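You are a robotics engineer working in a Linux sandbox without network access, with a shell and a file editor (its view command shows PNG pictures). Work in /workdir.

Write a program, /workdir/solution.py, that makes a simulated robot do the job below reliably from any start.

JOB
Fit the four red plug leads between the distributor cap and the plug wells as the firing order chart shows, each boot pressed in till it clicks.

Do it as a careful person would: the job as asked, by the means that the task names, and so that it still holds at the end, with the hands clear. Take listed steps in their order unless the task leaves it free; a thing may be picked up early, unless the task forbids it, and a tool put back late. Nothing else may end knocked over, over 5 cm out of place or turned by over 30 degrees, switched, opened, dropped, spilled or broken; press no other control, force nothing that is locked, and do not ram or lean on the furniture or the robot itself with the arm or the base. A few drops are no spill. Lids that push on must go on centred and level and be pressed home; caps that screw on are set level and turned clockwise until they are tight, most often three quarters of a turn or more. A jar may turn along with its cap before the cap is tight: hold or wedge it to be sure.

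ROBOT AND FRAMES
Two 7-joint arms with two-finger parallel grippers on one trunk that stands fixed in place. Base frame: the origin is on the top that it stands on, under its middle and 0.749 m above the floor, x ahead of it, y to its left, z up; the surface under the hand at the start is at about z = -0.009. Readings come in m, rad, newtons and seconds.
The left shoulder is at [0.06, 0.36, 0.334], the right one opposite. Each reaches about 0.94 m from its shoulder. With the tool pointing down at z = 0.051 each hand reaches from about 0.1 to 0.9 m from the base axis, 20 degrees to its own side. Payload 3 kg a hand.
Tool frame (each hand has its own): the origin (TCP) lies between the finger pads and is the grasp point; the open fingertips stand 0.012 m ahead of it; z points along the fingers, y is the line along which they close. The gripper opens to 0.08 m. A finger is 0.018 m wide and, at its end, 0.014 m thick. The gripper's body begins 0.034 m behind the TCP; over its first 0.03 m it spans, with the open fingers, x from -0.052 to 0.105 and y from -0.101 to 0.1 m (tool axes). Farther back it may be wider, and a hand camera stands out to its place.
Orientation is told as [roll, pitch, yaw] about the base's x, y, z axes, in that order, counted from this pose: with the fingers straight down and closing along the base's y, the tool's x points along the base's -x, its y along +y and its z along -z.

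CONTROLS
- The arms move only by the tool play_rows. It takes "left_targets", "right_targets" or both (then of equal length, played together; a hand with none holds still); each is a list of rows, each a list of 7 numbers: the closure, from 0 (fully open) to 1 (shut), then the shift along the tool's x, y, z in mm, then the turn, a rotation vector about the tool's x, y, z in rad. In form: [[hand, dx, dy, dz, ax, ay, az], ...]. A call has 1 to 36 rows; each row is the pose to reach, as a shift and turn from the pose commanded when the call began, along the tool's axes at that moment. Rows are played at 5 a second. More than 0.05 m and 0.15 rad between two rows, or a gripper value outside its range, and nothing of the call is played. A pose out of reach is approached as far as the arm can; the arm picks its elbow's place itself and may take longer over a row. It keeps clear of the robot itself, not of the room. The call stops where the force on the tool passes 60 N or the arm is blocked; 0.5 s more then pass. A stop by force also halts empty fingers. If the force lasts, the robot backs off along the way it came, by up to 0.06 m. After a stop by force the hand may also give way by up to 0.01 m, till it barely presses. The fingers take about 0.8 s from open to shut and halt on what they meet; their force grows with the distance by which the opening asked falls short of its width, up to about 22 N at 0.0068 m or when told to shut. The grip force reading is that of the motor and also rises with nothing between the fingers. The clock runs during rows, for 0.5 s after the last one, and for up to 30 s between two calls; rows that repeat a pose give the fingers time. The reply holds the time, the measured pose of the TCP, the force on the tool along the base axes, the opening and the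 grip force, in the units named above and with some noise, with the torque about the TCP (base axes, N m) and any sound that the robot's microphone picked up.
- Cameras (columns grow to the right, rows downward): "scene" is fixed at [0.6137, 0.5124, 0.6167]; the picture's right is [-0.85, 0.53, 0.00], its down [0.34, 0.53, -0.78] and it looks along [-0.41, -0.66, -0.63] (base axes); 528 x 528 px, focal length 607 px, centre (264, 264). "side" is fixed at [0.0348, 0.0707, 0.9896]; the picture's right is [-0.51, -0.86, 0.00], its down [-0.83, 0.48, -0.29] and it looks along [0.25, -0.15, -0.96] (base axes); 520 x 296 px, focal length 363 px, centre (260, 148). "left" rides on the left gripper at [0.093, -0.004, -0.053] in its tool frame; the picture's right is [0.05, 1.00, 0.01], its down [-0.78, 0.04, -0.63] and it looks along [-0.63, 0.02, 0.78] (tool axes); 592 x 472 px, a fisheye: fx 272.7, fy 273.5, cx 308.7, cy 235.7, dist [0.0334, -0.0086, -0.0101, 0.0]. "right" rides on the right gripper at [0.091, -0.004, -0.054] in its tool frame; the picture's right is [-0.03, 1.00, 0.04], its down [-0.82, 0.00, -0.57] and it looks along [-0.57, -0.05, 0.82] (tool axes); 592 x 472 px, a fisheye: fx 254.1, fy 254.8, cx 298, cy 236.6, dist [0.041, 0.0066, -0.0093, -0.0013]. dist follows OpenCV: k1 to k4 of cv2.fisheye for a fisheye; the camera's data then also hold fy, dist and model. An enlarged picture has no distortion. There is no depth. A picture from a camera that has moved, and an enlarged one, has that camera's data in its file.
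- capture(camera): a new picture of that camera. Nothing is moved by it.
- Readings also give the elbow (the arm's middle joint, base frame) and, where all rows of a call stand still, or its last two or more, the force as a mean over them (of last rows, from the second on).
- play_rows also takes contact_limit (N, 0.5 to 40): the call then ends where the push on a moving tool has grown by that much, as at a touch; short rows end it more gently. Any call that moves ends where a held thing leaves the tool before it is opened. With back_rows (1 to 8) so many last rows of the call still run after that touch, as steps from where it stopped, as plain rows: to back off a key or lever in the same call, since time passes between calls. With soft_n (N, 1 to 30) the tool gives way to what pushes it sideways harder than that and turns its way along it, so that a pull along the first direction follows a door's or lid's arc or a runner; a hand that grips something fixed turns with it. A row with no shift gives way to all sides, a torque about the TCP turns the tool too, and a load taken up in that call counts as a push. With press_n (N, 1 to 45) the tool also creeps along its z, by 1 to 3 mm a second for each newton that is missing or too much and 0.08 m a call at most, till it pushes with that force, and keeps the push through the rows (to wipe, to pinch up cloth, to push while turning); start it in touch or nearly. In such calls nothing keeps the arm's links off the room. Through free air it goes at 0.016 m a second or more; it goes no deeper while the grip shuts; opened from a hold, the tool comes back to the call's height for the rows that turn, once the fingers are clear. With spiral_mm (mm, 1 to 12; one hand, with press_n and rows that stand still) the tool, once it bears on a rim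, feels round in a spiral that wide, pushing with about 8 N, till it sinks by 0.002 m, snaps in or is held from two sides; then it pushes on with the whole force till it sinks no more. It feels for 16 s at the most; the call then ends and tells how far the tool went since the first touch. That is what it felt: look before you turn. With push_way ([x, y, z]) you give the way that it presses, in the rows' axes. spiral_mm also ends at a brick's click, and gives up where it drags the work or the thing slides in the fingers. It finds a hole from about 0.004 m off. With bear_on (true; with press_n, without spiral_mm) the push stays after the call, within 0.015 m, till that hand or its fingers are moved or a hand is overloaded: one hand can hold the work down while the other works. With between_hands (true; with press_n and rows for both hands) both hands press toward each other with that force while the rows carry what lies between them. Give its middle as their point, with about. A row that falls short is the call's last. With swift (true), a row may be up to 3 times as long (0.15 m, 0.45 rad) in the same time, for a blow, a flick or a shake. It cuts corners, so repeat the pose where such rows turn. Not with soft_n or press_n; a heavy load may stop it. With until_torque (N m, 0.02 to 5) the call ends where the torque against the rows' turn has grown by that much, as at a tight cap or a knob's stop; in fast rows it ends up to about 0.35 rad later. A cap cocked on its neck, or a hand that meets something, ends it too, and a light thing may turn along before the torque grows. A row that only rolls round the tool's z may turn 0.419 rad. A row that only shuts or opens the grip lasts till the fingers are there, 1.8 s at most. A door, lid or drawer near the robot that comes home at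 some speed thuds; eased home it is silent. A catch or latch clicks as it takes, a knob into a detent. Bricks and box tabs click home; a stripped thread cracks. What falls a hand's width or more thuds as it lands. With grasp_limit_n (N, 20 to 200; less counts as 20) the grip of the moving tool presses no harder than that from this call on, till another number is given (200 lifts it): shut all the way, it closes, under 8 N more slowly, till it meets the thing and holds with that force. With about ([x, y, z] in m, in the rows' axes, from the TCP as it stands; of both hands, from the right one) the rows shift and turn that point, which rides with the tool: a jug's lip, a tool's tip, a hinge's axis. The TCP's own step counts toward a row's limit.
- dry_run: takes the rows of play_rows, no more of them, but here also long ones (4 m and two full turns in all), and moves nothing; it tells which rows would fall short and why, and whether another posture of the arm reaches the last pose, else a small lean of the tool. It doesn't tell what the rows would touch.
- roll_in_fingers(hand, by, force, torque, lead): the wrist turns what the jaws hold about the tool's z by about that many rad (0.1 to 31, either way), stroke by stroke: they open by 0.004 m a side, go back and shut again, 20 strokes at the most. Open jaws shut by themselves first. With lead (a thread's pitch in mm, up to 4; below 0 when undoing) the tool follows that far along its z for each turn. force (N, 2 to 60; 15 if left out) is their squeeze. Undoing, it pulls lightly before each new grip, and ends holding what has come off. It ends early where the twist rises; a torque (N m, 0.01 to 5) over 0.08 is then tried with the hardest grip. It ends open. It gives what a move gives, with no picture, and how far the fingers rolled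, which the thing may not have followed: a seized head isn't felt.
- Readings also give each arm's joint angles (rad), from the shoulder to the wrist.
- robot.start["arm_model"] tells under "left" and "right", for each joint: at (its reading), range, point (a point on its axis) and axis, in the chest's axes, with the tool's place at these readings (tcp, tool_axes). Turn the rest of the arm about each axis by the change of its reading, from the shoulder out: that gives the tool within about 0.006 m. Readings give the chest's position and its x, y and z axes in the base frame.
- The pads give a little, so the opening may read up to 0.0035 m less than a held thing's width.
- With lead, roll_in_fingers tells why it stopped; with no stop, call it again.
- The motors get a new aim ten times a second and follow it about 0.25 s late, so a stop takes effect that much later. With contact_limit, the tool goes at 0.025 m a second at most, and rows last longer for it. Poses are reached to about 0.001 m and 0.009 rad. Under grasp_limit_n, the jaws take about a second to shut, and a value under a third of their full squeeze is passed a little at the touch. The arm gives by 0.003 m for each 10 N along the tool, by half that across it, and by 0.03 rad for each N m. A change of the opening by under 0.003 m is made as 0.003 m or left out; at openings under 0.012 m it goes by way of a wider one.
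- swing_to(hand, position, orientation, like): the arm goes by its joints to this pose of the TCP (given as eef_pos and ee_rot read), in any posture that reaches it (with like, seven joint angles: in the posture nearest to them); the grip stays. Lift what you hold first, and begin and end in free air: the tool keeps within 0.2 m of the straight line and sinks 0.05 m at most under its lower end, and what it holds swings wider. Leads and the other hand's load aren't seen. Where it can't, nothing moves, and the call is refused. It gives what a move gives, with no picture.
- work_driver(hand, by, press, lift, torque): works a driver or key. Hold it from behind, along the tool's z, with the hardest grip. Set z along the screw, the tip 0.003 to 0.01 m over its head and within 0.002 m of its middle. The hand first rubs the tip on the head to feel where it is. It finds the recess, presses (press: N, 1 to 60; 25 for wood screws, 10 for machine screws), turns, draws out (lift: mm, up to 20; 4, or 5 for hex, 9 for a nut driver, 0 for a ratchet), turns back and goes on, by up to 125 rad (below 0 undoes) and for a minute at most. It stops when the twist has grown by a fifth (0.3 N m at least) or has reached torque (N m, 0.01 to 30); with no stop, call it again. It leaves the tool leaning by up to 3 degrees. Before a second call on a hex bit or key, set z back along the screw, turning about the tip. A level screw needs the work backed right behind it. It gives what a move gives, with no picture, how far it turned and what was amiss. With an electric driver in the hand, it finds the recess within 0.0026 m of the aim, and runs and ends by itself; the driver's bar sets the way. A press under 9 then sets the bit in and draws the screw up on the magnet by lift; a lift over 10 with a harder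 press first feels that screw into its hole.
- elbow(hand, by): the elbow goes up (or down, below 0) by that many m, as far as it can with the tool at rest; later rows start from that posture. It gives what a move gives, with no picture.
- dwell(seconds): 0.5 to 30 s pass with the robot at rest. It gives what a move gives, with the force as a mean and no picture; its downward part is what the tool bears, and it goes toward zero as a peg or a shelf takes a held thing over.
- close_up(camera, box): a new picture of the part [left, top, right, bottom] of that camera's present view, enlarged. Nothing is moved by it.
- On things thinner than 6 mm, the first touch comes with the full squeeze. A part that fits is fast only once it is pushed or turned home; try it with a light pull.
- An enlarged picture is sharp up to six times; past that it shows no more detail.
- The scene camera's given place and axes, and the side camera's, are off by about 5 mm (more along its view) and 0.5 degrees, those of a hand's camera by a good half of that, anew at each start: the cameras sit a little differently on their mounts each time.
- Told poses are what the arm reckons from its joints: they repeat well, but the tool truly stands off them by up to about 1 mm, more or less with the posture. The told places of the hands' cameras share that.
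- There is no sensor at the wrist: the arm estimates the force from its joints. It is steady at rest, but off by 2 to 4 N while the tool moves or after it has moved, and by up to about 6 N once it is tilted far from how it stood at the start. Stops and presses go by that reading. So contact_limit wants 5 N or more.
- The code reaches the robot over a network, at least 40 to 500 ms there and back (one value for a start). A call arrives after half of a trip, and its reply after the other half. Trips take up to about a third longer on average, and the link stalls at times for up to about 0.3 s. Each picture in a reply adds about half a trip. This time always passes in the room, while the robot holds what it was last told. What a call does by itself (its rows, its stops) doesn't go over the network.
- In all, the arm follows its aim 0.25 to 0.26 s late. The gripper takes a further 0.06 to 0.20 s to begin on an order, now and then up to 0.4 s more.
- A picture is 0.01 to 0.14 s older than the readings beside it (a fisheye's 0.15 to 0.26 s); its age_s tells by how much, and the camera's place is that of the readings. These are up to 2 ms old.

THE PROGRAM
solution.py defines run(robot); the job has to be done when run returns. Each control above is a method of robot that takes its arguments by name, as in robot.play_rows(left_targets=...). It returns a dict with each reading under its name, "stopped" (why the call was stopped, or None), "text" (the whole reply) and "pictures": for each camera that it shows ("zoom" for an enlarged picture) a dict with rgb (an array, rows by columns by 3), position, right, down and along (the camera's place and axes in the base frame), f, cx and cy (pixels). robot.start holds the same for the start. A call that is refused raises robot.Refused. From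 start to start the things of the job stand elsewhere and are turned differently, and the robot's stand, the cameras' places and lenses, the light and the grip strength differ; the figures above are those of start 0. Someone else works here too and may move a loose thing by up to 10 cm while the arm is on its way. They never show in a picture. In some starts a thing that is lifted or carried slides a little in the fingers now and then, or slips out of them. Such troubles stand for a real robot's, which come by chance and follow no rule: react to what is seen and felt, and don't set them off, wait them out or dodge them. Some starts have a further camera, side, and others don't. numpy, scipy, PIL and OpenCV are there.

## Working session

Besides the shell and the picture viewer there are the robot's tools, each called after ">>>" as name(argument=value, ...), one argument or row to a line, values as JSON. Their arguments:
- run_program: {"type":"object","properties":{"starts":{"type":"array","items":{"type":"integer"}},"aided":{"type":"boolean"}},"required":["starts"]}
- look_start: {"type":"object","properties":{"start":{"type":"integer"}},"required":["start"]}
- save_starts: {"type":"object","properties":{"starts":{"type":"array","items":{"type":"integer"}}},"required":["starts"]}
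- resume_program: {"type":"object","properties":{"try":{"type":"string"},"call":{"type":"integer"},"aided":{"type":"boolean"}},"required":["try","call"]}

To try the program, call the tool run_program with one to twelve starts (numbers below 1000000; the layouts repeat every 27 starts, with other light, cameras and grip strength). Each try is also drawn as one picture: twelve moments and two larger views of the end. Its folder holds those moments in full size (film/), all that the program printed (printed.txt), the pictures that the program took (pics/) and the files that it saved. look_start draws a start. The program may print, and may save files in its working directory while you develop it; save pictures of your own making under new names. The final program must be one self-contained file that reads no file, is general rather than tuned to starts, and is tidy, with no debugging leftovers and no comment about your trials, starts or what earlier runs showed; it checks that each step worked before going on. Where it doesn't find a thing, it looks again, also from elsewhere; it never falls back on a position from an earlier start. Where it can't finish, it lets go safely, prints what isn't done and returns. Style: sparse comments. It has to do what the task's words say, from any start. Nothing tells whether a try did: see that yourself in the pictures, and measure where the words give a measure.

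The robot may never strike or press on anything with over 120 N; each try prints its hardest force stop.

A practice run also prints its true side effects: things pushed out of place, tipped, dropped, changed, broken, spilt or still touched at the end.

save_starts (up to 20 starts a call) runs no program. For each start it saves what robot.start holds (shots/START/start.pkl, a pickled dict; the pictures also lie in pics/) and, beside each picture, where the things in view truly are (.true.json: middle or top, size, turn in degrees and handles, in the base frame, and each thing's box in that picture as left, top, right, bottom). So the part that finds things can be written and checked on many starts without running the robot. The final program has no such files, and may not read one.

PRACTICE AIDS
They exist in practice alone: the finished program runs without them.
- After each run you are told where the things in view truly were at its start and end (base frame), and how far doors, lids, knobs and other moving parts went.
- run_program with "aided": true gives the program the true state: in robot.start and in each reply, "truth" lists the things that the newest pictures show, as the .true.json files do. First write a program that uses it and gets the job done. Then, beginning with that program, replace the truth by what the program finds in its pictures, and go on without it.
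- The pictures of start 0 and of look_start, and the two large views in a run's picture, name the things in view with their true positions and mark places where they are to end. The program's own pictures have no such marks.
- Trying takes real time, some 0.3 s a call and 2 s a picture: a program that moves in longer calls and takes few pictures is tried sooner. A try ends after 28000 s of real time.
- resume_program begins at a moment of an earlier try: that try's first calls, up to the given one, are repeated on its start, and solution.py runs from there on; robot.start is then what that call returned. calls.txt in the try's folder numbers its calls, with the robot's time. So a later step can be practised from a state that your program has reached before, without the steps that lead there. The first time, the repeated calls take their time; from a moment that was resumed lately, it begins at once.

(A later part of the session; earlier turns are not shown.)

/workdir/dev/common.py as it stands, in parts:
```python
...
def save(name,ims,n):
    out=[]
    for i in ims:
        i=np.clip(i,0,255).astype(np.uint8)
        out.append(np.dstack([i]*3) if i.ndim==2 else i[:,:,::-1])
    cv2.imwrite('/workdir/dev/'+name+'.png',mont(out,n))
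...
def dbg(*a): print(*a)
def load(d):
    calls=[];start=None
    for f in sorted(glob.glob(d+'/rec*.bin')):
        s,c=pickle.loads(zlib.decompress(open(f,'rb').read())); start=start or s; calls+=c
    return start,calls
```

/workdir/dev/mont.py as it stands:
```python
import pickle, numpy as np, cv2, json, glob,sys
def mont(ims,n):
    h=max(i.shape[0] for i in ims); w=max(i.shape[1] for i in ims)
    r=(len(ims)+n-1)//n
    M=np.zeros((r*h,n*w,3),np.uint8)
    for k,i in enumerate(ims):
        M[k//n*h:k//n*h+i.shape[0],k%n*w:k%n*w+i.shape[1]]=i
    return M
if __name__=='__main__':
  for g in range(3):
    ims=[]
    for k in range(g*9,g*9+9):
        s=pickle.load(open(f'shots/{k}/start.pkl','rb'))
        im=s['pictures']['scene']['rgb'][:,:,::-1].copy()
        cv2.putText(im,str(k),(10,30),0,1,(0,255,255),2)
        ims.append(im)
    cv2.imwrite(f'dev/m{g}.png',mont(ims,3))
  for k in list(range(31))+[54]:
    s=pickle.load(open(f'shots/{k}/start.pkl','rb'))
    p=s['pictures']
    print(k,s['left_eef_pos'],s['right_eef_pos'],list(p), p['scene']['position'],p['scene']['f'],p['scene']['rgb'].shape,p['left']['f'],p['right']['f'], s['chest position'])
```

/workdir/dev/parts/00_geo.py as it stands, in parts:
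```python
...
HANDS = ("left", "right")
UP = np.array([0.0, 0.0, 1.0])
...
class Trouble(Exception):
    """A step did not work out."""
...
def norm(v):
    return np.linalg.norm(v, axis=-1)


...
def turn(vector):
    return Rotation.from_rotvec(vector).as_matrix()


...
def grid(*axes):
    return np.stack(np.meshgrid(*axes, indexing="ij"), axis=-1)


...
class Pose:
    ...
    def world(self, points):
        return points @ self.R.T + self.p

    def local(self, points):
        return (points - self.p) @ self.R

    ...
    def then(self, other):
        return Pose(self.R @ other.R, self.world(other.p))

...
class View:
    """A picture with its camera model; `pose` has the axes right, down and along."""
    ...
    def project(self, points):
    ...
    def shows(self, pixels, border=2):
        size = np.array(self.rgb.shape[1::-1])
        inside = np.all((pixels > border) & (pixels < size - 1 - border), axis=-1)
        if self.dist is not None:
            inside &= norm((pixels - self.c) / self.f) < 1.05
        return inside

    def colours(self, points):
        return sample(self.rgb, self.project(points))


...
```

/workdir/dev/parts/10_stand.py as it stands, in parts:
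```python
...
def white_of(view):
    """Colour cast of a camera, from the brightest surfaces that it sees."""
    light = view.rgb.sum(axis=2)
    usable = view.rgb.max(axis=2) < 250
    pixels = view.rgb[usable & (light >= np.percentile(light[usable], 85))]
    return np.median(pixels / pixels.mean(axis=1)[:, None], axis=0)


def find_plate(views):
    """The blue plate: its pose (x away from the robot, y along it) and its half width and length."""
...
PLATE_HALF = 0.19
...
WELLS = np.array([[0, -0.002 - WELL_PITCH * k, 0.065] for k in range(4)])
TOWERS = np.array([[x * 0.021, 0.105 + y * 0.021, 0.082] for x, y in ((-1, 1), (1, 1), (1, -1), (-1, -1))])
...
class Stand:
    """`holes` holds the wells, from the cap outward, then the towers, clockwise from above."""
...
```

```bash
cd /workdir && cat dev/parts/40_arm.py dev/parts/45_room.py dev/parts/50_rig.py dev/e4.py dev/dbg.py dev/common.py dev/mm.py
```

```text
# ---------------------------------------------------------------- arm model

def spheres(points, radius):
    points = np.asarray(points, float).reshape(-1, 3)
    return np.column_stack([points, np.full(len(points), radius)])


def finger_spheres(opening):
    pad = spheres(grid([-0.005, 0.005], [0.004, 0.0105], [-0.003, 0.008]), 0.0045)
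    shank = spheres([[0, 0.014, -0.014], [0, 0.017, -0.027]], 0.01)
    one = np.vstack([pad, shank]) + [0, opening / 2, 0, 0]
    return np.vstack([one, one * [1, -1, 1, 1]])


def hand_spheres(lens):
    """The gripper's body, its camera and the flange, in tool axes."""
    camera = lens + [-0.003, 0, -0.017]
    return np.vstack([
        spheres(grid([-0.009, 0.009], np.linspace(-0.091, 0.091, 13), [-0.046]), 0.012),
        spheres(grid([0], np.linspace(-0.082, 0.082, 7), [-0.068, -0.092]), 0.024),
        spheres(grid([-0.043], [-0.008, 0.008], [-0.054, -0.073]), 0.011),
        spheres(camera, 0.022),
        spheres(np.linspace(camera, [0.028, 0, -0.093], 4)[1:], 0.012),
        spheres([[0, 0.068, -0.13], [0, -0.068, -0.13]], 0.028),
        spheres(grid([0], [0], [-0.135, -0.175, -0.215, -0.255]), 0.05)])


class Arm:
    """Kinematics of one arm, for many postures at once."""

    def __init__(self, model, chest):
        self.at = np.array(model["at"])
        self.low, self.high = np.array(model["range"]).T
        self.points = chest.world(np.array(model["point"]))
        self.axes = unit(np.array(model["axis"]) @ chest.R.T)
        self.tool = chest.then(Pose(turn(turn_of(np.array(model["tool_axes"]).T)), np.array(model["tcp"])))
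        self.skews = [np.cross(np.eye(3), axis) for axis in self.axes]
        self.inward = -np.sign(self.points[0, 1])

    def forward(self, q):
        """Tool rotations, tool places, joint places and joint axes."""
        change = np.atleast_2d(q) - self.at
        R, t = np.tile(np.eye(3), (len(change), 1, 1)), np.zeros((len(change), 3))
        points, axes = [], []
        for point, axis, K, a in zip(self.points, self.axes, self.skews, change.T[:, :, None, None]):
            points.append(R @ point + t)
            axes.append(R @ axis)
            R = R @ (np.eye(3) + np.sin(a) * K + (1 - np.cos(a)) * (K @ K))
            t = points[-1] - R @ point
        return R @ self.tool.R, R @ self.tool.p + t, np.stack(points, 1), np.stack(axes, 1)

    def pose(self, q):
        R, p, _, _ = self.forward(q)
        return Pose(R[0], p[0])

    def solve(self, goal_R, goal_p, seeds, rounds=30):
        """Postures near the seeds that reach the goals, and which of them do."""
        q = np.clip(np.atleast_2d(seeds), self.low + 0.06, self.high - 0.06)
        goal_R, goal_p = np.broadcast_to(goal_R, (len(q), 3, 3)), np.broadcast_to(goal_p, (len(q), 3))
        done = np.zeros(len(q), bool)
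        for _ in range(rounds):
            todo = np.flatnonzero(~done)
            if not len(todo):
                break
            R, p, points, axes = self.forward(q[todo])
            twist = turn_of(goal_R[todo] @ R.transpose(0, 2, 1))
            error = np.hstack([goal_p[todo] - p, 0.3 * twist])
            done[todo] = norm(error) < 3e-4
            Jt = np.concatenate([np.cross(axes, p[:, None] - points), 0.3 * axes], axis=2)
            step = (Jt @ np.linalg.solve(Jt.transpose(0, 2, 1) @ Jt + 2e-4 * np.eye(6), error[..., None]))[..., 0]
            step /= np.maximum(1, np.abs(step).max(axis=1) / 0.4)[:, None]
            q[todo] = np.clip(q[todo] + step, self.low + 0.06, self.high - 0.06)
        return q, done

    def strain(self, q):
        """How awkward postures are: near the joints' ends, or twisted."""
        room = np.minimum(q - self.low, self.high - q)
        twist = 0.15 * q[..., 2] ** 2 + 0.1 * q[..., 4] ** 2 + 0.05 * q[..., 0] ** 2
        return twist + np.sum(np.maximum(0, 1 - room / 0.3) ** 2, axis=-1) * 2

    def body(self, q, hand):
        """Centres and radii of spheres that cover the hand, then the wrist, then the rest of the arm."""
        R, p, points, axes = self.forward(q)
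        shoulder, upper, elbow, wrist = (points[:, j] for j in (1, 2, 3, 5))
        forearm = axes[:, 4] * np.sign(np.sum(axes[:, 4] * (wrist - elbow), axis=1))[:, None]
        side = self.inward * axes[:, 5]
        links = [(wrist, 0.058), (wrist + 0.075 * side, 0.056), ((wrist + p - 0.21 * R[:, :, 2]) / 2, 0.055),
                 (wrist + 0.085 * side - 0.07 * forearm, 0.045), (wrist + 0.07 * side - 0.13 * forearm, 0.045),
                 (wrist + 0.03 * side - 0.2 * forearm, 0.06), (wrist - 0.27 * forearm, 0.062),
                 (wrist - 0.33 * forearm, 0.062), (elbow + 0.05 * axes[:, 3], 0.068),
                 (elbow - 0.05 * axes[:, 3], 0.068), (0.3 * shoulder + 0.7 * upper, 0.065)]
        centres = np.concatenate([p[:, None] + hand[:, :3] @ R.transpose(0, 2, 1),
                                  np.stack([c for c, _ in links], axis=1)], axis=1)
        return centres, np.concatenate([hand[:, 3], [r for _, r in links]])


# ---------------------------------------------------------------- obstacles

def box_distance(points, low, high):
    d = np.maximum(np.array(low) - points, points - np.array(high))
    return norm(np.maximum(d, 0)) + np.minimum(d.max(axis=-1), 0)


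def post_distance(points, centre, radius, top):
    d = np.stack([norm(points[..., :2] - centre) - radius, points[..., 2] - top], axis=-1)
    return norm(np.maximum(d, 0)) + np.minimum(d.max(axis=-1), 0)


def robot_distance(points, shoulders):
    """Distance to the trunk and to the arms' columns."""
    d = [box_distance(points, [-0.125, -0.04, -1], [0.083, 0.04, 0.116]),
         post_distance(points, [0, 0], 0.058, 0.07), post_distance(points, [0, 0], 0.035, 2)]
    for shoulder in shoulders:
        x, y, z = shoulder
        d += [post_distance(points, [x, y], 0.075, z), norm(points - shoulder) - 0.125,
              box_distance(points, [x - 0.16, y - 0.097, -1], [x + 0.078, y + 0.097, 0.06])]
    return np.min(d, axis=0)


def stand_distance(points, stand):
    """Distance to the engine stand, to the chart behind it and to the bench beyond its far end."""
    s = stand.scale
    p = stand.pose.local(points)
    cap = TOWERS[:, :2].mean(axis=0) * s
    d = [box_distance(p, s * np.array([-0.058, -0.19, -1]), s * np.array([0.058, 0.19, 0.006])),
         box_distance(p, s * np.array([-0.034, -0.176, -1]), s * np.array([0.034, 0.028, 0.066])),
         box_distance(p, s * np.array([-0.017, 0.1, -1]), s * np.array([0.017, 0.178, 0.046])),
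         post_distance(p, cap, 0.049 * s, 0.048 * s), post_distance(p, cap, 0.044 * s, 0.064 * s),
         np.maximum(0.93 * (0.075 * s - p[..., 0]) + 0.36 * p[..., 2], p[..., 2] - 0.3),
         np.maximum(p[..., 1] + 0.19 * s + 0.16, p[..., 2] - 0.16)]
    d += [post_distance(p, tower[:2] * s, 0.009 * s, 0.083 * s) for tower in TOWERS]
    return np.min(d, axis=0)


# ---------------------------------------------------------------- moving and looking

class Rig:
    """The robot, with what is known of the room around it."""

    def __init__(self, robot):
        self.robot, self.reading = robot, robot.start
        chest = Pose(np.array(robot.start["chest axes"], float).T, np.array(robot.start["chest position"]))
        self.arms = {h: Arm(robot.start["arm_model"][h], chest) for h in HANDS}
        self.closure = {h: 0.0 for h in HANDS}
        self.white = {h: np.ones(3, np.float32) for h in HANDS}
        self.trim = {h: Pose(np.eye(3), np.zeros(3)) for h in HANDS}
        self.lens = {h: View(robot.capture(camera=h)["pictures"][h], h) for h in HANDS}
        self.told_mount = {h: self.pose(h).inverse().then(self.lens[h].pose) for h in HANDS}
        self.shell = {h: hand_spheres(self.told_mount[h].p) for h in HANDS}
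        self.random = np.random.default_rng(0)
        self.stand = None
        self.clutter = np.zeros((0, 4))
        self.sounds = ""

    def pose(self, hand):
        R = Rotation.from_euler("xyz", self.reading[hand + "_ee_rot"]).as_matrix() @ TOOL_DOWN
        return Pose(R, np.array(self.reading[hand + "_eef_pos"], float))

    def joints(self, hand):
        return np.array(self.reading[hand + "_joint angles"], float)

    def width(self, hand):
        return self.reading[hand + "_width"]

    def mount(self, hand):
        return self.told_mount[hand].then(self.trim[hand])

    def take(self, reply):
        self.reading = reply
        self.sounds += "".join(line for line in reply["text"].splitlines() if line.startswith("heard"))
        if "out of reach" in reply["text"]:
            raise Trouble("a pose was out of reach")
        return reply["stopped"]

    def rows(self, hand, poses):
        now = self.pose(hand)
        return [[self.closure[hand], *(1000 * now.local(p.p)).tolist(), *turn_of(now.R.T @ p.R).tolist()]
                for p in poses]

    def play(self, hand, poses, **options):
        for k in range(0, len(poses), 36):
            stopped = self.take(self.robot.play_rows(**{hand + "_targets": self.rows(hand, poses[k:k + 36])}, **options))
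            if stopped:
                return stopped
        return None

    def slide(self, hand, goal, step=0.025, **options):
        return self.play(hand, self.pose(hand).line_to(goal, step, 0.1) + [goal], **options)

    def grip(self, hand, opening):
        self.closure[hand] = float(np.clip(1 - opening / 0.08, 0, 1))
        self.play(hand, [self.pose(hand)] * 2)
        return self.width(hand)

    def view(self, hand, data):
        view = View(data, hand)
        view.rgb /= self.white[hand]
        view.tool = view.pose.then(self.told_mount[hand].inverse())
        view.pose = view.pose.then(self.trim[hand])
        return view

    def look(self, hand):
        return self.view(hand, self.robot.capture(camera=hand)["pictures"][hand])

    def zoom(self, hand, points):
        """An enlarged picture that takes in these points."""
        lens = self.lens[hand]
        lens.pose = self.pose(hand).then(self.mount(hand))
        size = np.array(lens.rgb.shape[1::-1])
        pixels = np.clip(lens.project(points).reshape(-1, 2), 0, size)
        low, high = pixels.min(axis=0), pixels.max(axis=0)
        half = np.maximum((high - low) / 2, 45)
        middle = np.clip((low + high) / 2, half, size - half)
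        box = np.round([*(middle - half), *(middle + half)]).astype(int).tolist()
        return self.view(hand, self.robot.close_up(camera=hand, box=box)["pictures"]["zoom"])

    def fixed_gap(self, centres, radii):
        shoulders = [arm.points[0] for arm in self.arms.values()]
        return np.minimum(robot_distance(centres, shoulders), stand_distance(centres, self.stand)) - radii

    def arm_gap(self, hand, q, floor=0.03):
        """Least room between the arm, fingers aside, and anything rigid."""
        other = HANDS[hand == "left"]
        centres, radii = self.arms[hand].body(q, self.shell[hand])
        theirs, their_radii = self.arms[other].body(self.joints(other), self.shell[other])
        n = len(self.shell[hand])
        gap = self.fixed_gap(centres, radii)
        gap = np.minimum(gap, centres[..., 2] - radii - self.stand.table - np.where(radii > 0.025, 0.03, floor))
        gap = np.minimum(gap, sphere_gap(centres, np.column_stack([theirs[0], their_radii])) - radii - 0.025)
        gap[:, n:] -= 0.005
        return gap.min(axis=1)

    def free_gap(self, hand, q):
        """Like arm_gap, but also for the fingers and against the leads."""
        fingers = finger_spheres(self.width(hand))
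        centres, radii = self.arms[hand].body(q, np.vstack([fingers, self.shell[hand]]))
        tips, tip_radii = centres[:, :len(fingers)], fingers[:, 3]
        own = np.minimum(self.fixed_gap(tips, tip_radii), tips[..., 2] - self.stand.table - 0.035)
        return np.min([self.arm_gap(hand, q), own.min(axis=1),
                       (sphere_gap(centres, self.clutter) - radii).min(axis=1)], axis=0)

    def postures(self, hand, goal, count=60):
        """Postures that reach a pose without touching anything rigid, the easiest first."""
        arm = self.arms[hand]
        now = self.joints(hand)
        seeds = np.vstack([now, now + self.random.normal(0, 0.5, (count // 3, 7)),
                           self.random.uniform(arm.low, arm.high, (count, 7)) * [0.6, 1, 0.6, 1, 0.9, 1, 1]])
        q, reached = arm.solve(goal.R, goal.p, seeds)
        q = q[reached]
        if len(q):
            q = q[self.arm_gap(hand, q, floor=0) > 0]
        return q[np.argsort(arm.strain(q) + 0.15 * norm(q - now))]

    def route(self, hand, goals):
        """Joint postures that lead through free air to one of the goals."""
        arm, start = self.arms[hand], self.joints(hand)

        def clear(a, b):
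            gap = self.free_gap(hand, np.linspace(a, b, int(np.abs(b - a).max() / 0.04) + 3))
            return gap.min() >= min(0.012, gap[0] - 0.001, gap[-1] - 0.001)

        for goal in goals[:4]:
            if clear(start, goal):
                return [goal]
        for spread in (0.3, 0.5, 0.8):
            for goal in goals[:6]:
                share = self.random.uniform(0, 1, (60, 1))
                nodes = start + share * (goal - start) + self.random.normal(0, spread, (60, 7))
                nodes = np.clip(nodes, arm.low + 0.15, arm.high - 0.15)
                nodes = nodes[self.free_gap(hand, nodes) > 0.025]
                nodes = nodes[np.argsort(norm(nodes - start) + norm(nodes - goal))][:12]
                first = [k for k, node in enumerate(nodes) if clear(start, node)]
                last = [k for k, node in enumerate(nodes) if clear(node, goal)]
                for i, j in sorted(itertools.product(first, last), key=lambda ij: (ij[0] != ij[1], sum(ij)))[:12]:
                    if i == j or clear(nodes[i], nodes[j]):
                        return [nodes[i], nodes[j], goal][i == j:]
        raise Trouble("no free way for the %s arm" % hand)

    def swing(self, hand, q, depth=2):
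        arm, start = self.arms[hand], self.joints(hand)
        track = arm.forward(np.linspace(start, q, 12))[1]
        bulge = norm(track - np.linspace(track[0], track[-1], 12)).max()
        if depth == 0 or (bulge < 0.15 and track[:, 2].min() > min(track[0, 2], track[-1, 2]) - 0.04):
            goal = arm.pose(q)
            angles = Rotation.from_matrix(goal.R @ TOOL_DOWN).as_euler("xyz")
            try:
                reply = self.robot.swing_to(hand=hand, position=goal.p.tolist(), orientation=angles.tolist(),
                                            like=q.tolist())
            except self.robot.Refused as refusal:
                if depth == 0:
                    raise Trouble("a move was refused: %s" % refusal)
            else:
                if self.take(reply):
                    raise Trouble("a move was stopped: %s" % reply["stopped"])
                return
        self.swing(hand, (start + q) / 2, depth - 1)
        self.swing(hand, q, depth - 1)

    def travel(self, hand, goals):
        if not len(goals):
            raise Trouble("the %s arm does not reach" % hand)
        for q in self.route(hand, goals):
            self.swing(hand, q)

    def aimed(self, hand, eye, target, right, dip=0.15):
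        """The tool pose that puts the camera at `eye`, with the target just clear of the fingers."""
        camera = Pose(frame(target - eye, right) @ turn([-dip, 0, 0]), eye)
        return camera.then(self.mount(hand).inverse())


def sphere_gap(points, balls):
    if not len(balls):
        return np.ones(points.shape[:-1])
    distance, index = cKDTree(balls[:, :3]).query(points, k=[1, 2, 3, 4][:len(balls)])
    return (distance - balls[index, 3]).min(axis=-1)

def run(robot):
    rig=Rig(robot)
    def both(T):
        L={h:rig.pose(h).line_to(T[h],.04,.13) for h in HANDS}; n=max(map(len,L.values()))+1
        rig.take(robot.play_rows(**{h+'_targets':rig.rows(h,L[h]+[T[h]]*(n-len(L[h]))) for h in HANDS}))
    both({h:Pose(rig.pose(h).R,np.r_[rig.pose(h).p[:2],.38]) for h in HANDS})
    V=[]
    for x,z,t in((.42,.36,.75),(.3,.36,.3)):
        both({h:Pose(turn([0,t,0])@TOOL_DOWN,np.array([x,y,z])) for h,y in(('left',.21),('right',-.21))})
        V+=[rig.look(h) for h in HANDS]
    for v in V[:2]: rig.white[v.camera]=white_of(v)
    for v in V: v.rgb/=rig.white[v.camera]
    P,half=find_plate(V); s=half[1]/PLATE_HALF; P.p[2]=-.007
    S=rig.stand=Stand(P,s,P.world(np.vstack([WELLS,TOWERS])*s))
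    mid=S.holes[[3,4,5,3]].mean(0)
    def park(h): rig.travel(h,rig.postures(h,Pose(TOOL_DOWN,np.array([.33,.58*(1 if h=='left' else -1),.42]))))
    park('right')
    for h in HANDS:
        for off,yaw in (((0,0,.3),0),((-.16,0,.24),0),((-.04,.12,.29),1.2),((-.04,-.12,.29),-1.2)):
            g=rig.aimed(h,mid+P.R@off,mid,P.R@turn(UP*-yaw)[:,1],.2)
            try: rig.travel(h,rig.postures(h,g))
            except Trouble as e: dbg(e); continue
            rig.zoom(h,S.holes[:,None]+grid([-.025,.025],[-.025,.025],[0]).reshape(-1,3))
            if off[0]<-.1: rig.look(h)
        for off in ((-.08,.14,.4),(-.3,.14,.34),(-.3,-.14,.34),(-.08,-.14,.4)) if h=='right' else ():
            c=P.world(np.array([-.14,off[1]*.8,0.03]))
            g=rig.aimed(h,P.world(np.array(off)),c,P.R[:,1],.2)
            try: rig.travel(h,rig.postures(h,g))
            except Trouble as e: dbg(e); continue
            rig.look(h); rig.zoom(h,c+grid([-.2,.2],[-.25,.25],[0]).reshape(-1,3)@P.R.T)
        park(h)


# ================= DEV ONLY
import pickle as _pk, time as _time, traceback as _tb, zlib as _zl
np.set_printoptions(precision=4, suppress=True, linewidth=200)
_LOG = []
def dbg(*a):
    _LOG.append(" ".join(str(x) for x in a))
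class _Rec:
    def __init__(s, r):
        s._r = r; s.start = r.start; s.Refused = r.Refused; s.calls = []
    def __getattr__(s, name):
        def f(**kw):
            try: out = getattr(s._r, name)(**kw)
            except s._r.Refused as e:
                s.calls.append((name, kw, str(e))); dbg("#%d" % len(s.calls), name, "REFUSED", e); raise
            s.calls.append((name, kw, out))
            h = kw.get("hand") or ("left" if "left_targets" in kw else "right")
            if "time_s" in out and name in ("play_rows", "swing_to"):
                ex = [x for x in out["text"].split("\n") if not x.startswith(("left_", "right_", "chest", "time_s", "left joints", "right joints"))]
                e = ""
                if "like" in kw: e = "dq %.2f" % np.abs(np.array(kw["like"]) - out[h + "_joint angles"]).max()
                dbg("#%d" % len(s.calls), name, h, out["time_s"], out[h + "_eef_pos"], "F", out[h + "_ft_force"], "w", out[h + "_width"], "q", np.round(out[h + "_joint angles"], 2), e, *ex)
            else: dbg("#%d" % len(s.calls), name, kw.get("camera", ""), kw.get("box", ""))
            return out
        return f
_run = run
def run(robot):
    r = _Rec(robot); t = _time.process_time()
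    try: _run(r)
    except Exception:
        dbg(_tb.format_exc()); print("CRASH", _tb.format_exc()[-300:])
    dbg("cpu", _time.process_time() - t)
    open("dbg.txt", "w").write("\n".join(_LOG) + "\n")
    for i in range(0, len(r.calls), 40):
        open("rec%02d.bin" % (i // 40), "wb").write(_zl.compress(_pk.dumps((r.start if i == 0 else None, r.calls[i:i + 40])), 1))
import glob,pickle,sys,os,time
sys.path.insert(0,'/workdir/dev')
from mont import mont
for f in sorted(glob.glob('/workdir/dev/parts/*.py')): exec(compile(open(f).read(),f,'exec'))
np.set_printoptions(precision=4,suppress=True,linewidth=170)
def save(name,ims,n):
    out=[]
    for i in ims:
        i=np.clip(i,0,255).astype(np.uint8)
        out.append(np.dstack([i]*3) if i.ndim==2 else i[:,:,::-1])
    cv2.imwrite('/workdir/dev/'+name+'.png',mont(out,n))
import zlib
def dbg(*a): print(*a)
def load(d):
    calls=[];start=None
    for f in sorted(glob.glob(d+'/rec*.bin')):
        s,c=pickle.loads(zlib.decompress(open(f,'rb').read())); start=start or s; calls+=c
    return start,calls
import sys,cv2,os
sys.path.insert(0,'/workdir/dev')
from mont import mont
out,n=sys.argv[1],int(sys.argv[2]); sc=float(os.environ.get('SC',1))
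ims=[]
for f in sys.argv[3:]:
    i=cv2.imread(f)
    if sc!=1: i=cv2.resize(i,None,fx=sc,fy=sc,interpolation=cv2.INTER_AREA)
    cv2.putText(i,os.path.basename(f)[:-4],(5,15),0,.5,(0,255,255),1); ims.append(i)
cv2.imwrite(out,mont(ims,n))
```

```bash
cd /workdir && cat runs/008_start0/dbg.txt | cut -c1-150 | head -60; ls runs/008_start0/pics runs/008_start16/pics; cat > dev/b1.py <<'E'
exec(open('/workdir/dev/common.py').read())
s,c=load('runs/008_start0')
Z=[(i+1,r) for i,(n,k,r) in enumerate(c) if n=='close_up']
print([i for i,_ in Z])
save('v',[r['pictures']['zoom']['rgb'] for i,r in Z[:8]],4)
print([ (r['pictures']['zoom']['rgb'].shape,r['pictures']['zoom']['f']) for i,r in Z])
E
python3 dev/b1.py
```

```text
#1 capture left 
#2 capture right 
#3 play_rows left 2.8 [0.5357, 0.0223, 0.3796] F [0.4, -0.4, -0.8] w 0.0799 q [ 0.52  0.08  0.1   1.85 -0.01  1.22  0.62] 
#4 play_rows left 5.1 [0.4201, 0.2103, 0.3605] F [-0.8, -1.3, -0.5] w 0.0799 q [ 0.33 -0.03 -0.05  2.03  0.2   1.87  0.27] 
#5 capture left 
#6 capture right 
#7 play_rows left 8.4 [0.2994, 0.209, 0.3606] F [1.1, 0.6, -1.1] w 0.0799 q [ 0.38 -0.69  0.07  2.6   0.18  1.52  0.4 ] 
#8 capture left 
#9 capture right 
#10 swing_to right 12.1 [0.3299, -0.5801, 0.42] F [0.1, -0.4, 0.0] w 0.0799 q [-0.32 -0.7  -0.28  2.46 -0.18  1.37 -0.51] dq 0.01
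#11 swing_to left 15.4 [0.4593, -0.1597, 0.2749] F [0.7, 1.3, 0.2] w 0.0799 q [0.68 0.66 0.21 1.25 0.17 1.62 0.64] dq 0.01
#12 close_up left [173, 138, 450, 228]
#13 swing_to left 18.7 [0.3415, -0.1399, 0.2633] F [1.1, 0.0, 1.2] w 0.0799 q [ 0.8   0.13  0.29  2.11 -0.17  0.85  0.98] dq 0.02
#14 close_up left [163, 139, 462, 229]
#15 capture left 
#16 swing_to left 22.9 [0.3996, -0.1147, 0.2962] F [-0.8, 1.0, 0.5] w 0.0799 q [ 0.63  0.18  0.34  1.92 -0.09  1.11 -0.4 ] dq 0.02
#17 close_up left [256, 30, 406, 275]
#18 swing_to left 27.6 [0.3852, -0.1835, 0.2965] F [0.2, 1.7, -0.4] w 0.0799 q [ 1.76  0.4  -0.86  1.78  0.42  1.12  1.76] dq 0.02
#19 close_up left [229, 35, 379, 289]
#20 swing_to left 31.1 [0.5405, 0.2628, 0.3708] F [0.4, 1.0, 0.2] w 0.0799 q [ 0.82 -0.18 -0.64  2.12  0.05  1.26  0.69] dq 0.02
#21 swing_to left 33.8 [0.3299, 0.58, 0.4203] F [1.1, 0.0, 0.1] w 0.0799 q [-0.1  -0.76 -0.44  2.46 -0.3   1.4  -0.38] dq 0.02
#22 swing_to right 36.9 [0.4654, -0.1529, 0.2808] F [1.4, -2.4, 2.4] w 0.0799 q [ 0.23 -0.03  0.14  2.2   0.26  1.31  0.41] dq 0.04
#23 close_up right [171, 142, 431, 232]
#24 swing_to right 40.5 [0.3432, -0.1325, 0.2704] F [0.3, 0.8, 1.2] w 0.0799 q [ 0.28 -0.63  0.48  2.83  0.25  0.74  0.65] dq 0.01
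#25 close_up right [161, 144, 441, 234]
#26 capture right 
#27 swing_to right 44.4 [0.4082, -0.1147, 0.3038] F [-3.0, -0.6, 1.0] w 0.0799 q [ 0.05 -0.4   0.55  2.52  0.24  0.97  1.78] dq 0.01
#28 close_up right [249, 43, 390, 273]
#29 swing_to right 49.4 [0.38, -0.1784, 0.3037] F [1.2, 1.2, 0.1] w 0.0799 q [ 0.42 -0.51  0.07  2.65  0.1   1.04 -0.64] dq 0.00
#30 close_up right [223, 48, 365, 286]
#31 swing_to right 52.9 [0.3961, 0.0049, 0.2987] F [1.4, -2.2, 1.9] w 0.0799 q [0.46 0.11 0.22 2.   0.38 1.45 0.72] dq 0.04
#32 capture right 
#33 close_up right [154, 78, 449, 315]
#34 swing_to right 56.2 [0.2245, 0.0329, 0.2863] F [-0.2, -0.2, 2.3] w 0.0799 q [ 0.99 -0.31  0.2   2.52 -0.02  0.93  1.37] dq 0.01
#35 capture right 
#36 close_up right [107, 52, 497, 282]
the right arm does not reach
#37 swing_to right 60.2 [0.3522, -0.2592, 0.3008] F [1.5, 0.3, -0.3] w 0.0799 q [ 0.14 -0.39  0.01  2.53  0.28  1.51  0.2 ] dq 0.01
#38 capture right 
#39 close_up right [146, 76, 440, 314]
#40 swing_to right 63.5 [0.3299, -0.5801, 0.4208] F [0.6, 1.1, -1.2] w 0.0799 q [-0.34 -0.7  -0.27  2.47 -0.17  1.36 -0.52] dq 0.01
cpu 0.94083839
runs/008_start0/pics:
000_left.json
000_left.png
000_right.json
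000_right.png
000_scene.json
000_scene.png
000_side.json
000_side.png
001_left.json
001_left.png
002_right.json
002_right.png
006_left.json
006_left.png
007_right.json
007_right.png
009_left.json
009_left.png
010_right.json
010_right.png
014_zoom.json
014_zoom.png
017_zoom.json
017_zoom.png
018_left.json
018_left.png
020_zoom.json
020_zoom.png
023_zoom.json
023_zoom.png
028_zoom.json
028_zoom.png
031_zoom.json
031_zoom.png
032_right.json
032_right.png
034_zoom.json
034_zoom.png
037_zoom.json
037_zoom.png
039_right.json
039_right.png
040_zoom.json
040_zoom.png
043_right.json
043_right.png
044_zoom.json
044_zoom.png
046_right.json
046_right.png
047_zoom.json
047_zoom.png

runs/008_start16/pics:
000_left.json
000_left.png
000_right.json
000_right.png
000_scene.json
000_scene.png
000_side.json
000_side.png
001_left.json
001_left.png
002_right.json
002_right.png
005_left.json
005_left.png
006_right.json
006_right.png
009_left.json
009_left.png
010_right.json
010_right.png
014_zoom.json
014_zoom.png
016_zoom.json
016_zoom.png
017_left.json
017_left.png
020_zoom.json
020_zoom.png
022_zoom.json
022_zoom.png
028_zoom.json
028_zoom.png
030_zoom.json
030_zoom.png
031_right.json
031_right.png
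034_zoom.json
034_zoom.png
036_zoom.json
036_zoom.png
039_right.json
039_right.png
040_zoom.json
040_zoom.png
042_right.json
042_right.png
043_zoom.json
043_zoom.png
045_right.json
045_right.png
046_zoom.json
046_zoom.png
[12, 14, 17, 19, 23, 25, 28, 30, 33, 36, 39]
[((592, 592, 3), 513.2), ((592, 592, 3), 468.2), ((592, 592, 3), 529.4), ((592, 592, 3), 529.2), ((592, 592, 3), 510.2), ((592, 592, 3), 467.7), ((592, 592, 3), 530.8), ((592, 592, 3), 530.8), ((592, 592, 3), 398.4), ((592, 592, 3), 251.6), ((592, 592, 3), 398.4)]
```

View /workdir/dev/v.png

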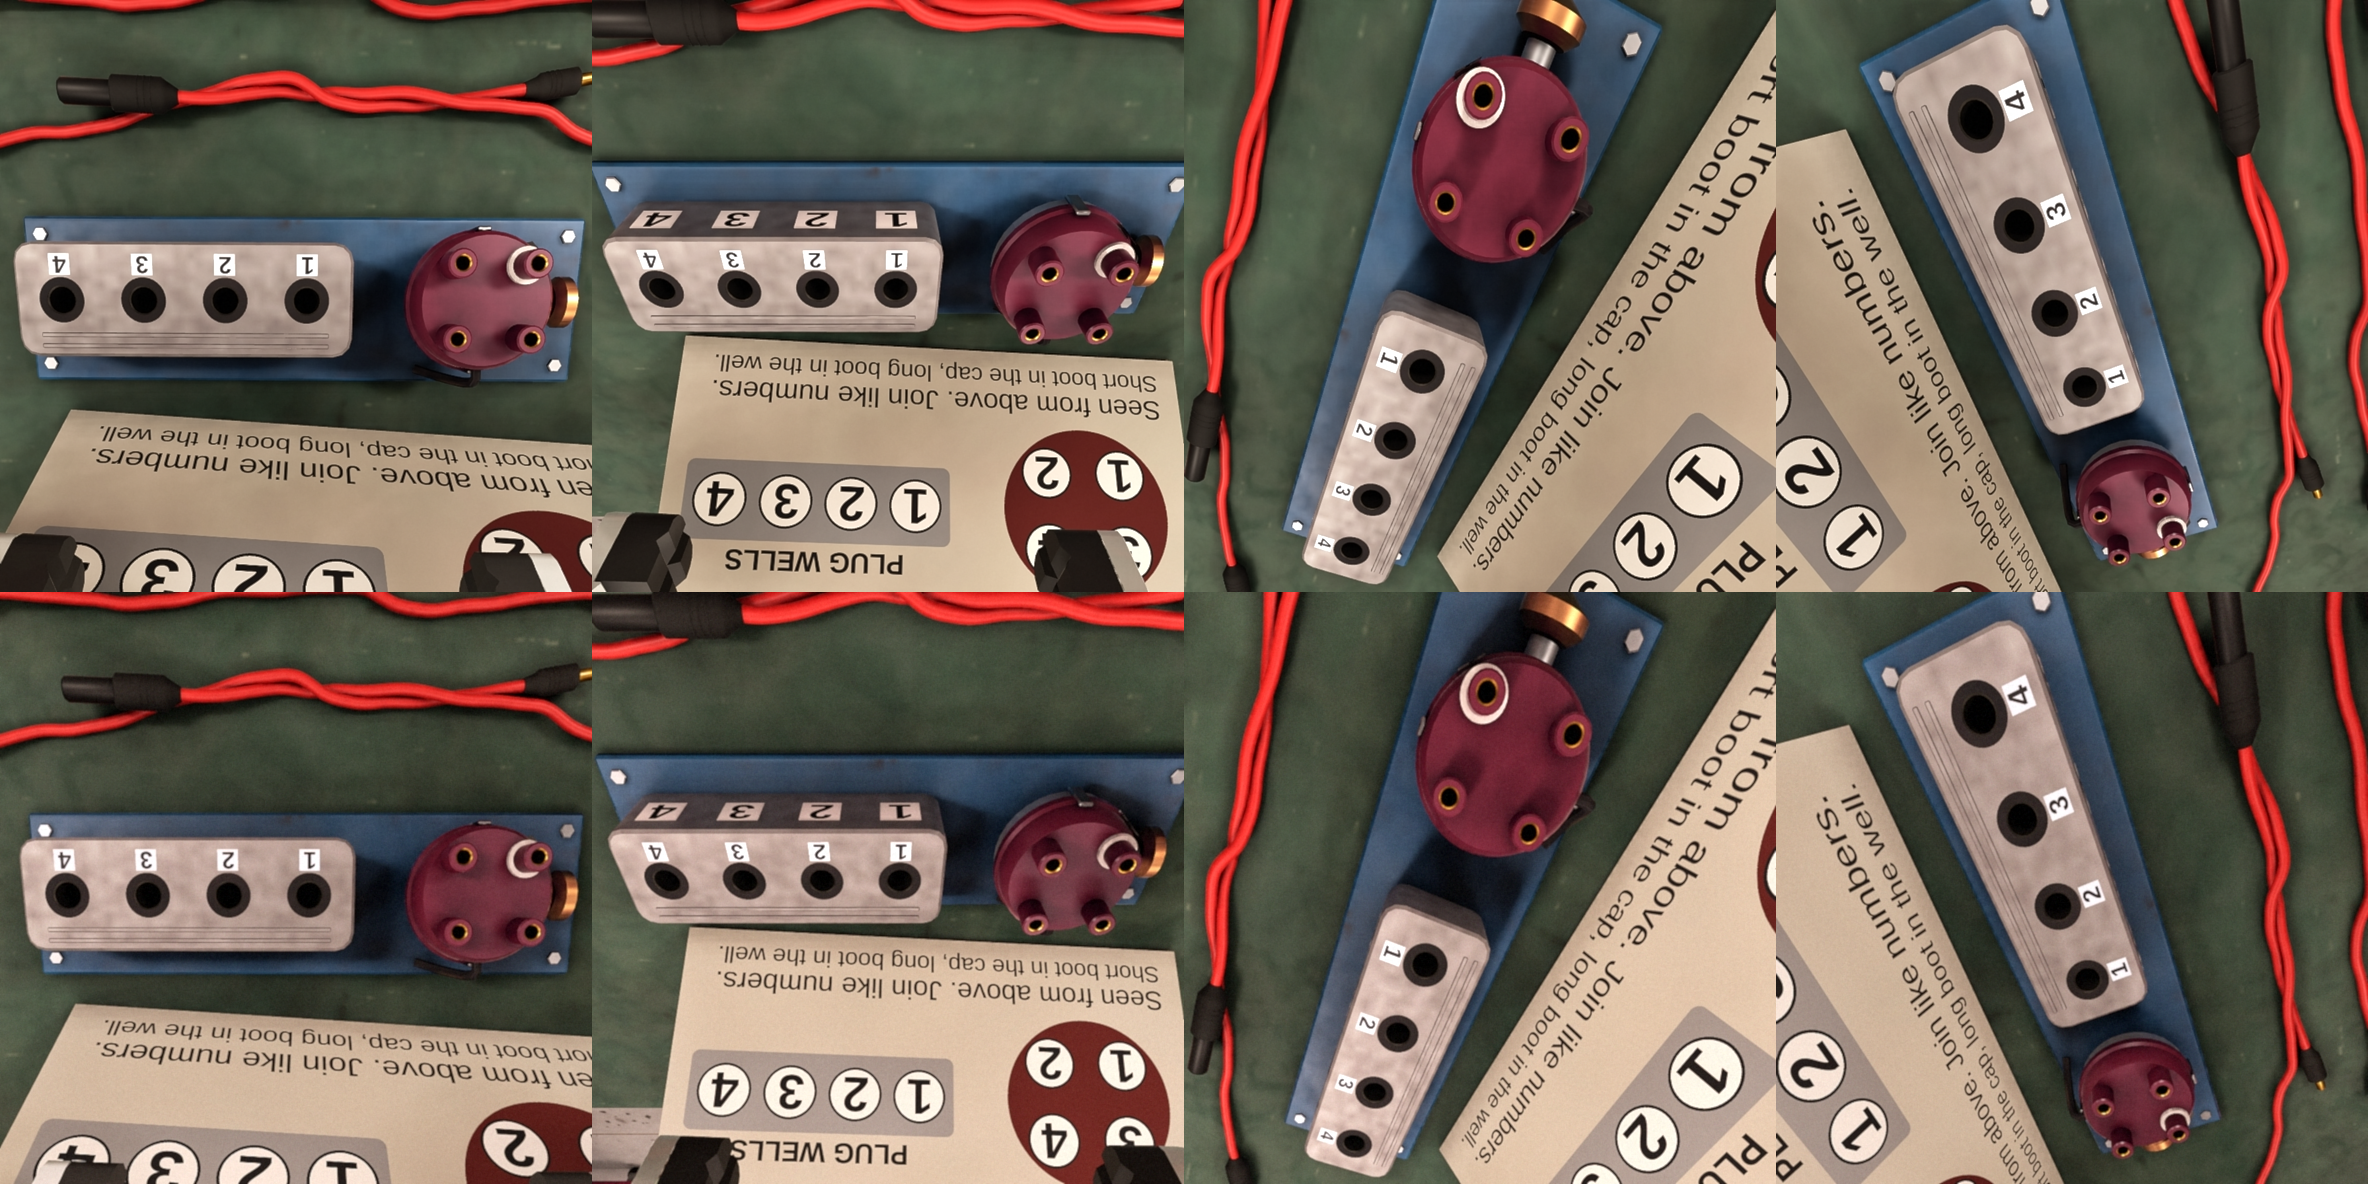

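```bash
cd /workdir && cat > dev/parts/15_holes.py <<'E'


def ring_mean(image, inner, outer):
    """Mean of a picture over a ring around each cell; radii in cells."""
    reach = np.arange(-int(outer + 1), int(outer + 1) + 1)
    radius = norm(grid(reach, reach))
    kernel = np.clip(outer - radius + 0.5, 0, 1) * np.clip(radius - inner + 0.5, 0, 1)
    return cv2.filter2D(np.asarray(image, np.float32), -1, (kernel / kernel.sum()).astype(np.float32))


def spot_holes(view, stand, reach):
    """Pixels of the eight holes, searched this far round where they are expected; NaN where not seen."""
    cell = 0.0004
    mm = 0.001 * stand.scale / cell
    pixels = np.full((8, 2), np.nan)
    for first in (0, 4):
        expected = stand.pose.local(stand.holes[first:first + 4])
        low, high = expected.min(axis=0) - reach - 0.025, expected.max(axis=0) + reach + 0.025
        level = expected[:, 2].mean()
        c = view.colours(stand.pose.world(grid(*map(np.arange, low[:2], high[:2], [cell] * 2), [level])[:, :, 0]))
        light = np.log(c.max(axis=-1) + 15)
        if first == 0:
            rim = np.minimum(light, np.percentile(light, 75))
            score = ring_mean(rim, 11, 13.5 * mm) * 0 + ring_mean(rim, 10.7 * mm, 13 * mm) - ring_mean(rim, 8 * mm, 10.7 * mm)
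            score = np.minimum(score, 2 * (ring_mean(rim, 10.7 * mm, 13 * mm) - ring_mean(rim, -1, 8 * mm)))
        else:
            score = ring_mean(light, 3.7 * mm, 4.9 * mm) - ring_mean(light, -1, 3.5 * mm)
        cells = np.round((expected[:, :2] - low[:2]) / cell).astype(int)
        n, slack = int(reach / cell), int(0.005 / cell)
        loose = ndimage.maximum_filter(score, slack) + 0.2 * score
        together = sum(loose[i - n:i + n + 1, j - n:j + n + 1] for i, j in cells)
        cells += np.array(np.unravel_index(together.argmax(), together.shape)) - n
        for k, (i, j) in enumerate(cells):
            patch = score[i - slack:i + slack + 1, j - slack:j + slack + 1]
            if patch.max() > 0.3:
                peak = np.array(ndimage.center_of_mass(np.maximum(patch - 0.75 * patch.max(), 0)))
                place = np.append(low[:2] + (peak + [i, j] - slack) * cell, level)
                pixels[first + k] = view.project(stand.pose.world(place))
            SC.append(patch.max())
    pixels[~view.shows(pixels, 15)] = np.nan
    return pixels


def survey(views, spots, stand):
    """The holes' places and the errors of the hand cameras' mounts that best explain the pictures."""
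    told = [view.pose for view in views]

    def trims(x):
        return {h: Pose(turn(x[6 * k:6 * k + 3]), x[6 * k + 3:6 * k + 6]) for k, h in enumerate(HANDS)}

    def misfit(x):
        trim, errors = trims(x), []
        for view, pose, pixels in zip(views, told, spots):
            view.pose = pose.then(trim[view.camera])
            errors.append(np.nan_to_num(view.project(x[12:].reshape(8, 3)) - pixels) / view.f / 0.0015)
        return np.concatenate([np.ravel(errors), x[:12] / np.tile([0.006] * 3 + [0.003] * 3, 2),
                               (x[12:] - stand.holes.ravel()) / 0.05])

    x = np.concatenate([np.zeros(12), stand.holes.ravel()])
    for loss in ("soft_l1", "cauchy"):
        x = least_squares(misfit, x, loss=loss, f_scale=2.5, x_scale=0.003).x
    errors = norm(misfit(x)[:16 * len(views)].reshape(-1, 8, 2))
    for view, pose in zip(views, told):
        view.pose = pose
    dbg(errors.round(1), x[:12])
    if np.sum((errors < 3) & np.isfinite(np.array(spots)[..., 0]), axis=0).min() < 3:
        raise Trouble("the holes were not seen well enough")
    return Stand.around(x[12:].reshape(8, 3)), trims(x)
E
cat >> dev/parts/10_stand.py <<'E'

    @classmethod
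    def around(cls, holes):
        model = np.vstack([WELLS, TOWERS])
        a, b = (p[:, 0] + 1j * p[:, 1] for p in (model - model.mean(axis=0), holes - holes.mean(axis=0)))
        fit = np.vdot(a, b) / np.vdot(a, a)
        R = turn(UP * np.angle(fit))
        return cls(Pose(R, holes.mean(axis=0) - abs(fit) * R @ model.mean(axis=0)), abs(fit), holes)
E
cat > dev/b2.py <<'E'
exec(open('/workdir/dev/common.py').read())
for st in (0,16):
    s,c=load('runs/008_start%d'%st)
    V=[View(r['pictures'][k['camera']],k['camera']) for n,k,r in c[4:9] if n=='capture']
    W={v.camera:white_of(v) for v in V[:2]}
    for v in V: v.rgb/=W[v.camera]
    P,half=find_plate(V); sc=half[1]/PLATE_HALF; P.p[2]=-.007
    S=Stand(P,sc,P.world(np.vstack([WELLS,TOWERS])*sc))
    Z=[View(r['pictures']['zoom'],k['camera']) for n,k,r in c if n=='close_up'][:8]
    for v in Z: v.rgb/=W[v.camera]
    SC=[];t=time.time()
    sp=[spot_holes(v,S,.02) for v in Z]
    print(np.reshape(SC,(-1,8)).round(2),time.time()-t)
    S2,tr=survey(Z,sp,S)
    print(sc,S2.scale,S2.pose.p,P.p); print(S2.pose.local(S2.holes)/S2.scale)
    print([ (t['name'],t) for t in s['truth'] if 'boot' in str(t)][:2])
E
python3 dev/b2.py
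```

```text
[[0.68 0.7  0.72 0.72 1.79 1.78 1.8  1.8 ]
 [0.7  0.71 0.69 0.71 1.79 1.69 1.7  1.82]
 [0.72 0.74 0.73 0.73 1.98 1.97 1.84 1.97]
 [0.7  0.71 0.7  0.72 1.51 1.43 1.56 1.6 ]
 [0.65 0.68 0.69 0.7  1.61 1.62 1.64 1.65]
 [0.67 0.7  0.66 0.67 1.62 1.48 1.5  1.61]
 [0.7  0.7  0.7  0.69 1.86 1.86 1.79 1.86]
 [0.66 0.66 0.68 0.68 1.21 1.2  1.31 1.43]] 0.46239256858825684
[[2.9 2.2 1.7 0.4 0.3 0.3 0.2 0.1]
 [1.5 1.5 1.7 1.1 0.9 0.7 0.7 0.9]
 [0.9 0.6 0.4 0.7 0.6 0.5 0.4 0.4]
 [1.  1.7 2.2 2.1 0.1 0.1 0.2 0.2]
 [2.8 2.5 2.7 1.9 0.3 0.3 0.5 0.5]
 [1.8 0.8 0.9 0.4 0.6 0.5 0.5 0.3]
 [1.  0.3 0.5 0.4 0.6 0.4 0.5 0.7]
 [1.  1.2 1.2 0.8 0.5 0.6 0.5 0.4]] [ 0.0015  0.004  -0.0069  0.0038  0.0004  0.0032  0.0019  0.0064 -0.0058  0.0006  0.0009  0.0011]
0.9941813121540443 0.9992461104327476 [ 0.4038 -0.1353 -0.0111] [ 0.4028 -0.1413 -0.007 ]
[[-0.     -0.0019  0.067 ]
 [ 0.0003 -0.05    0.0668]
 [-0.0001 -0.0976  0.0672]
 [-0.0001 -0.1465  0.0664]
 [-0.0209  0.1259  0.0802]
 [ 0.0209  0.1259  0.0802]
 [ 0.0209  0.0841  0.0801]
 [-0.0209  0.0841  0.0801]]
[('short lead boot', {'name': 'short lead boot', 'centre': [0.225, 0.207, -0.001], 'size': [0.016, 0.016, 0.044], 'yaw': -6.0, 'tilt': 90, 'foot_top_z': [-0.012, 0.009]}), ('long lead boot', {'name': 'long lead boot', 'centre': [0.178, -0.238, 0.001], 'size': [0.02, 0.02, 0.07], 'yaw': -6.0, 'tilt': 90, 'foot_top_z': [-0.012, 0.014]})]
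[[0.71 0.73 0.74 0.77 1.94 1.87 1.97 1.96]
 [0.75 0.76 0.75 0.78 1.97 1.91 2.02 1.96]
 [0.74 0.76 0.77 0.76 1.99 2.   1.93 2.07]
 [0.73 0.72 0.72 0.73 1.79 1.71 1.83 1.88]
 [0.64 0.67 0.69 0.7  1.7  1.83 1.84 1.8 ]
 [0.65 0.67 0.67 0.66 1.76 1.66 1.79 1.85]
 [0.67 0.71 0.7  0.68 1.87 1.95 1.87 1.92]
 [0.66 0.65 0.64 0.63 1.5  1.51 1.61 1.63]] 0.4712817668914795
[[3.4 2.8 1.7 1.1 0.7 0.8 0.9 0.8]
 [2.3 0.9 1.  3.  0.6 0.4 0.2 0.1]
 [4.3 1.  0.9 0.9 1.4 1.  0.7 1.2]
 [1.5 0.8 1.1 0.9 0.3 0.5 0.2 0.2]
 [2.  0.1 1.8 1.6 0.5 0.6 0.9 0.7]
 [5.6 3.6 2.  0.6 2.  1.8 1.7 2.1]
 [1.7 1.  1.4 1.2 1.5 1.3 1.2 1.5]
 [2.6 2.3 1.8 2.1 1.  1.1 0.9 1. ]] [-0.0019  0.004  -0.0069  0.0019 -0.0014  0.0123 -0.0023  0.0048 -0.0142  0.0014  0.0028 -0.0014]
1.1617664645113774 1.118094727704246 [ 0.416  -0.0789 -0.009 ] [ 0.4129 -0.088  -0.007 ]
[[ 0.0007  0.      0.0652]
 [ 0.0004 -0.0493  0.0665]
 [-0.0002 -0.0977  0.0666]
 [-0.0004 -0.1476  0.0652]
 [-0.0209  0.1255  0.0812]
 [ 0.0207  0.1253  0.0811]
 [ 0.0206  0.0838  0.0811]
 [-0.021   0.084   0.0811]]
[('short lead boot', {'name': 'short lead boot', 'centre': [0.216, 0.236, 0.002], 'size': [0.018, 0.018, 0.051], 'yaw': -13.0, 'tilt': 90, 'foot_top_z': [-0.009, 0.014]}), ('long lead boot', {'name': 'long lead boot', 'centre': [0.117, -0.208, 0.005], 'size': [0.023, 0.023, 0.08], 'yaw': -13.0, 'tilt': 90, 'foot_top_z': [-0.01, 0.02]})]
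```

```bash
cd /workdir && cat > dev/b3.py <<'E'
exec(open('/workdir/dev/b2.py').read().replace("print(","(").replace("for st in (0,16):","IM=[]\ndbg=lambda *a:0\nfor st in (0,16):")+'''
    for v in Z[:4]:
        for k in (0,3,4):
            g=np.arange(-.018,.018,.0002)
            im=v.colours(S2.holes[k]+grid(g,g,[0])[:,:,0]); im=255*(im/255)**.5
            im[90,::5]=[0,255,0]; im[::5,90]=[0,255,0]; im[88:93,::25]=[0,255,0]
            IM.append(im)
''')
save('v',IM,6)
E
python3 dev/b3.py
```

```text
(no output)
```

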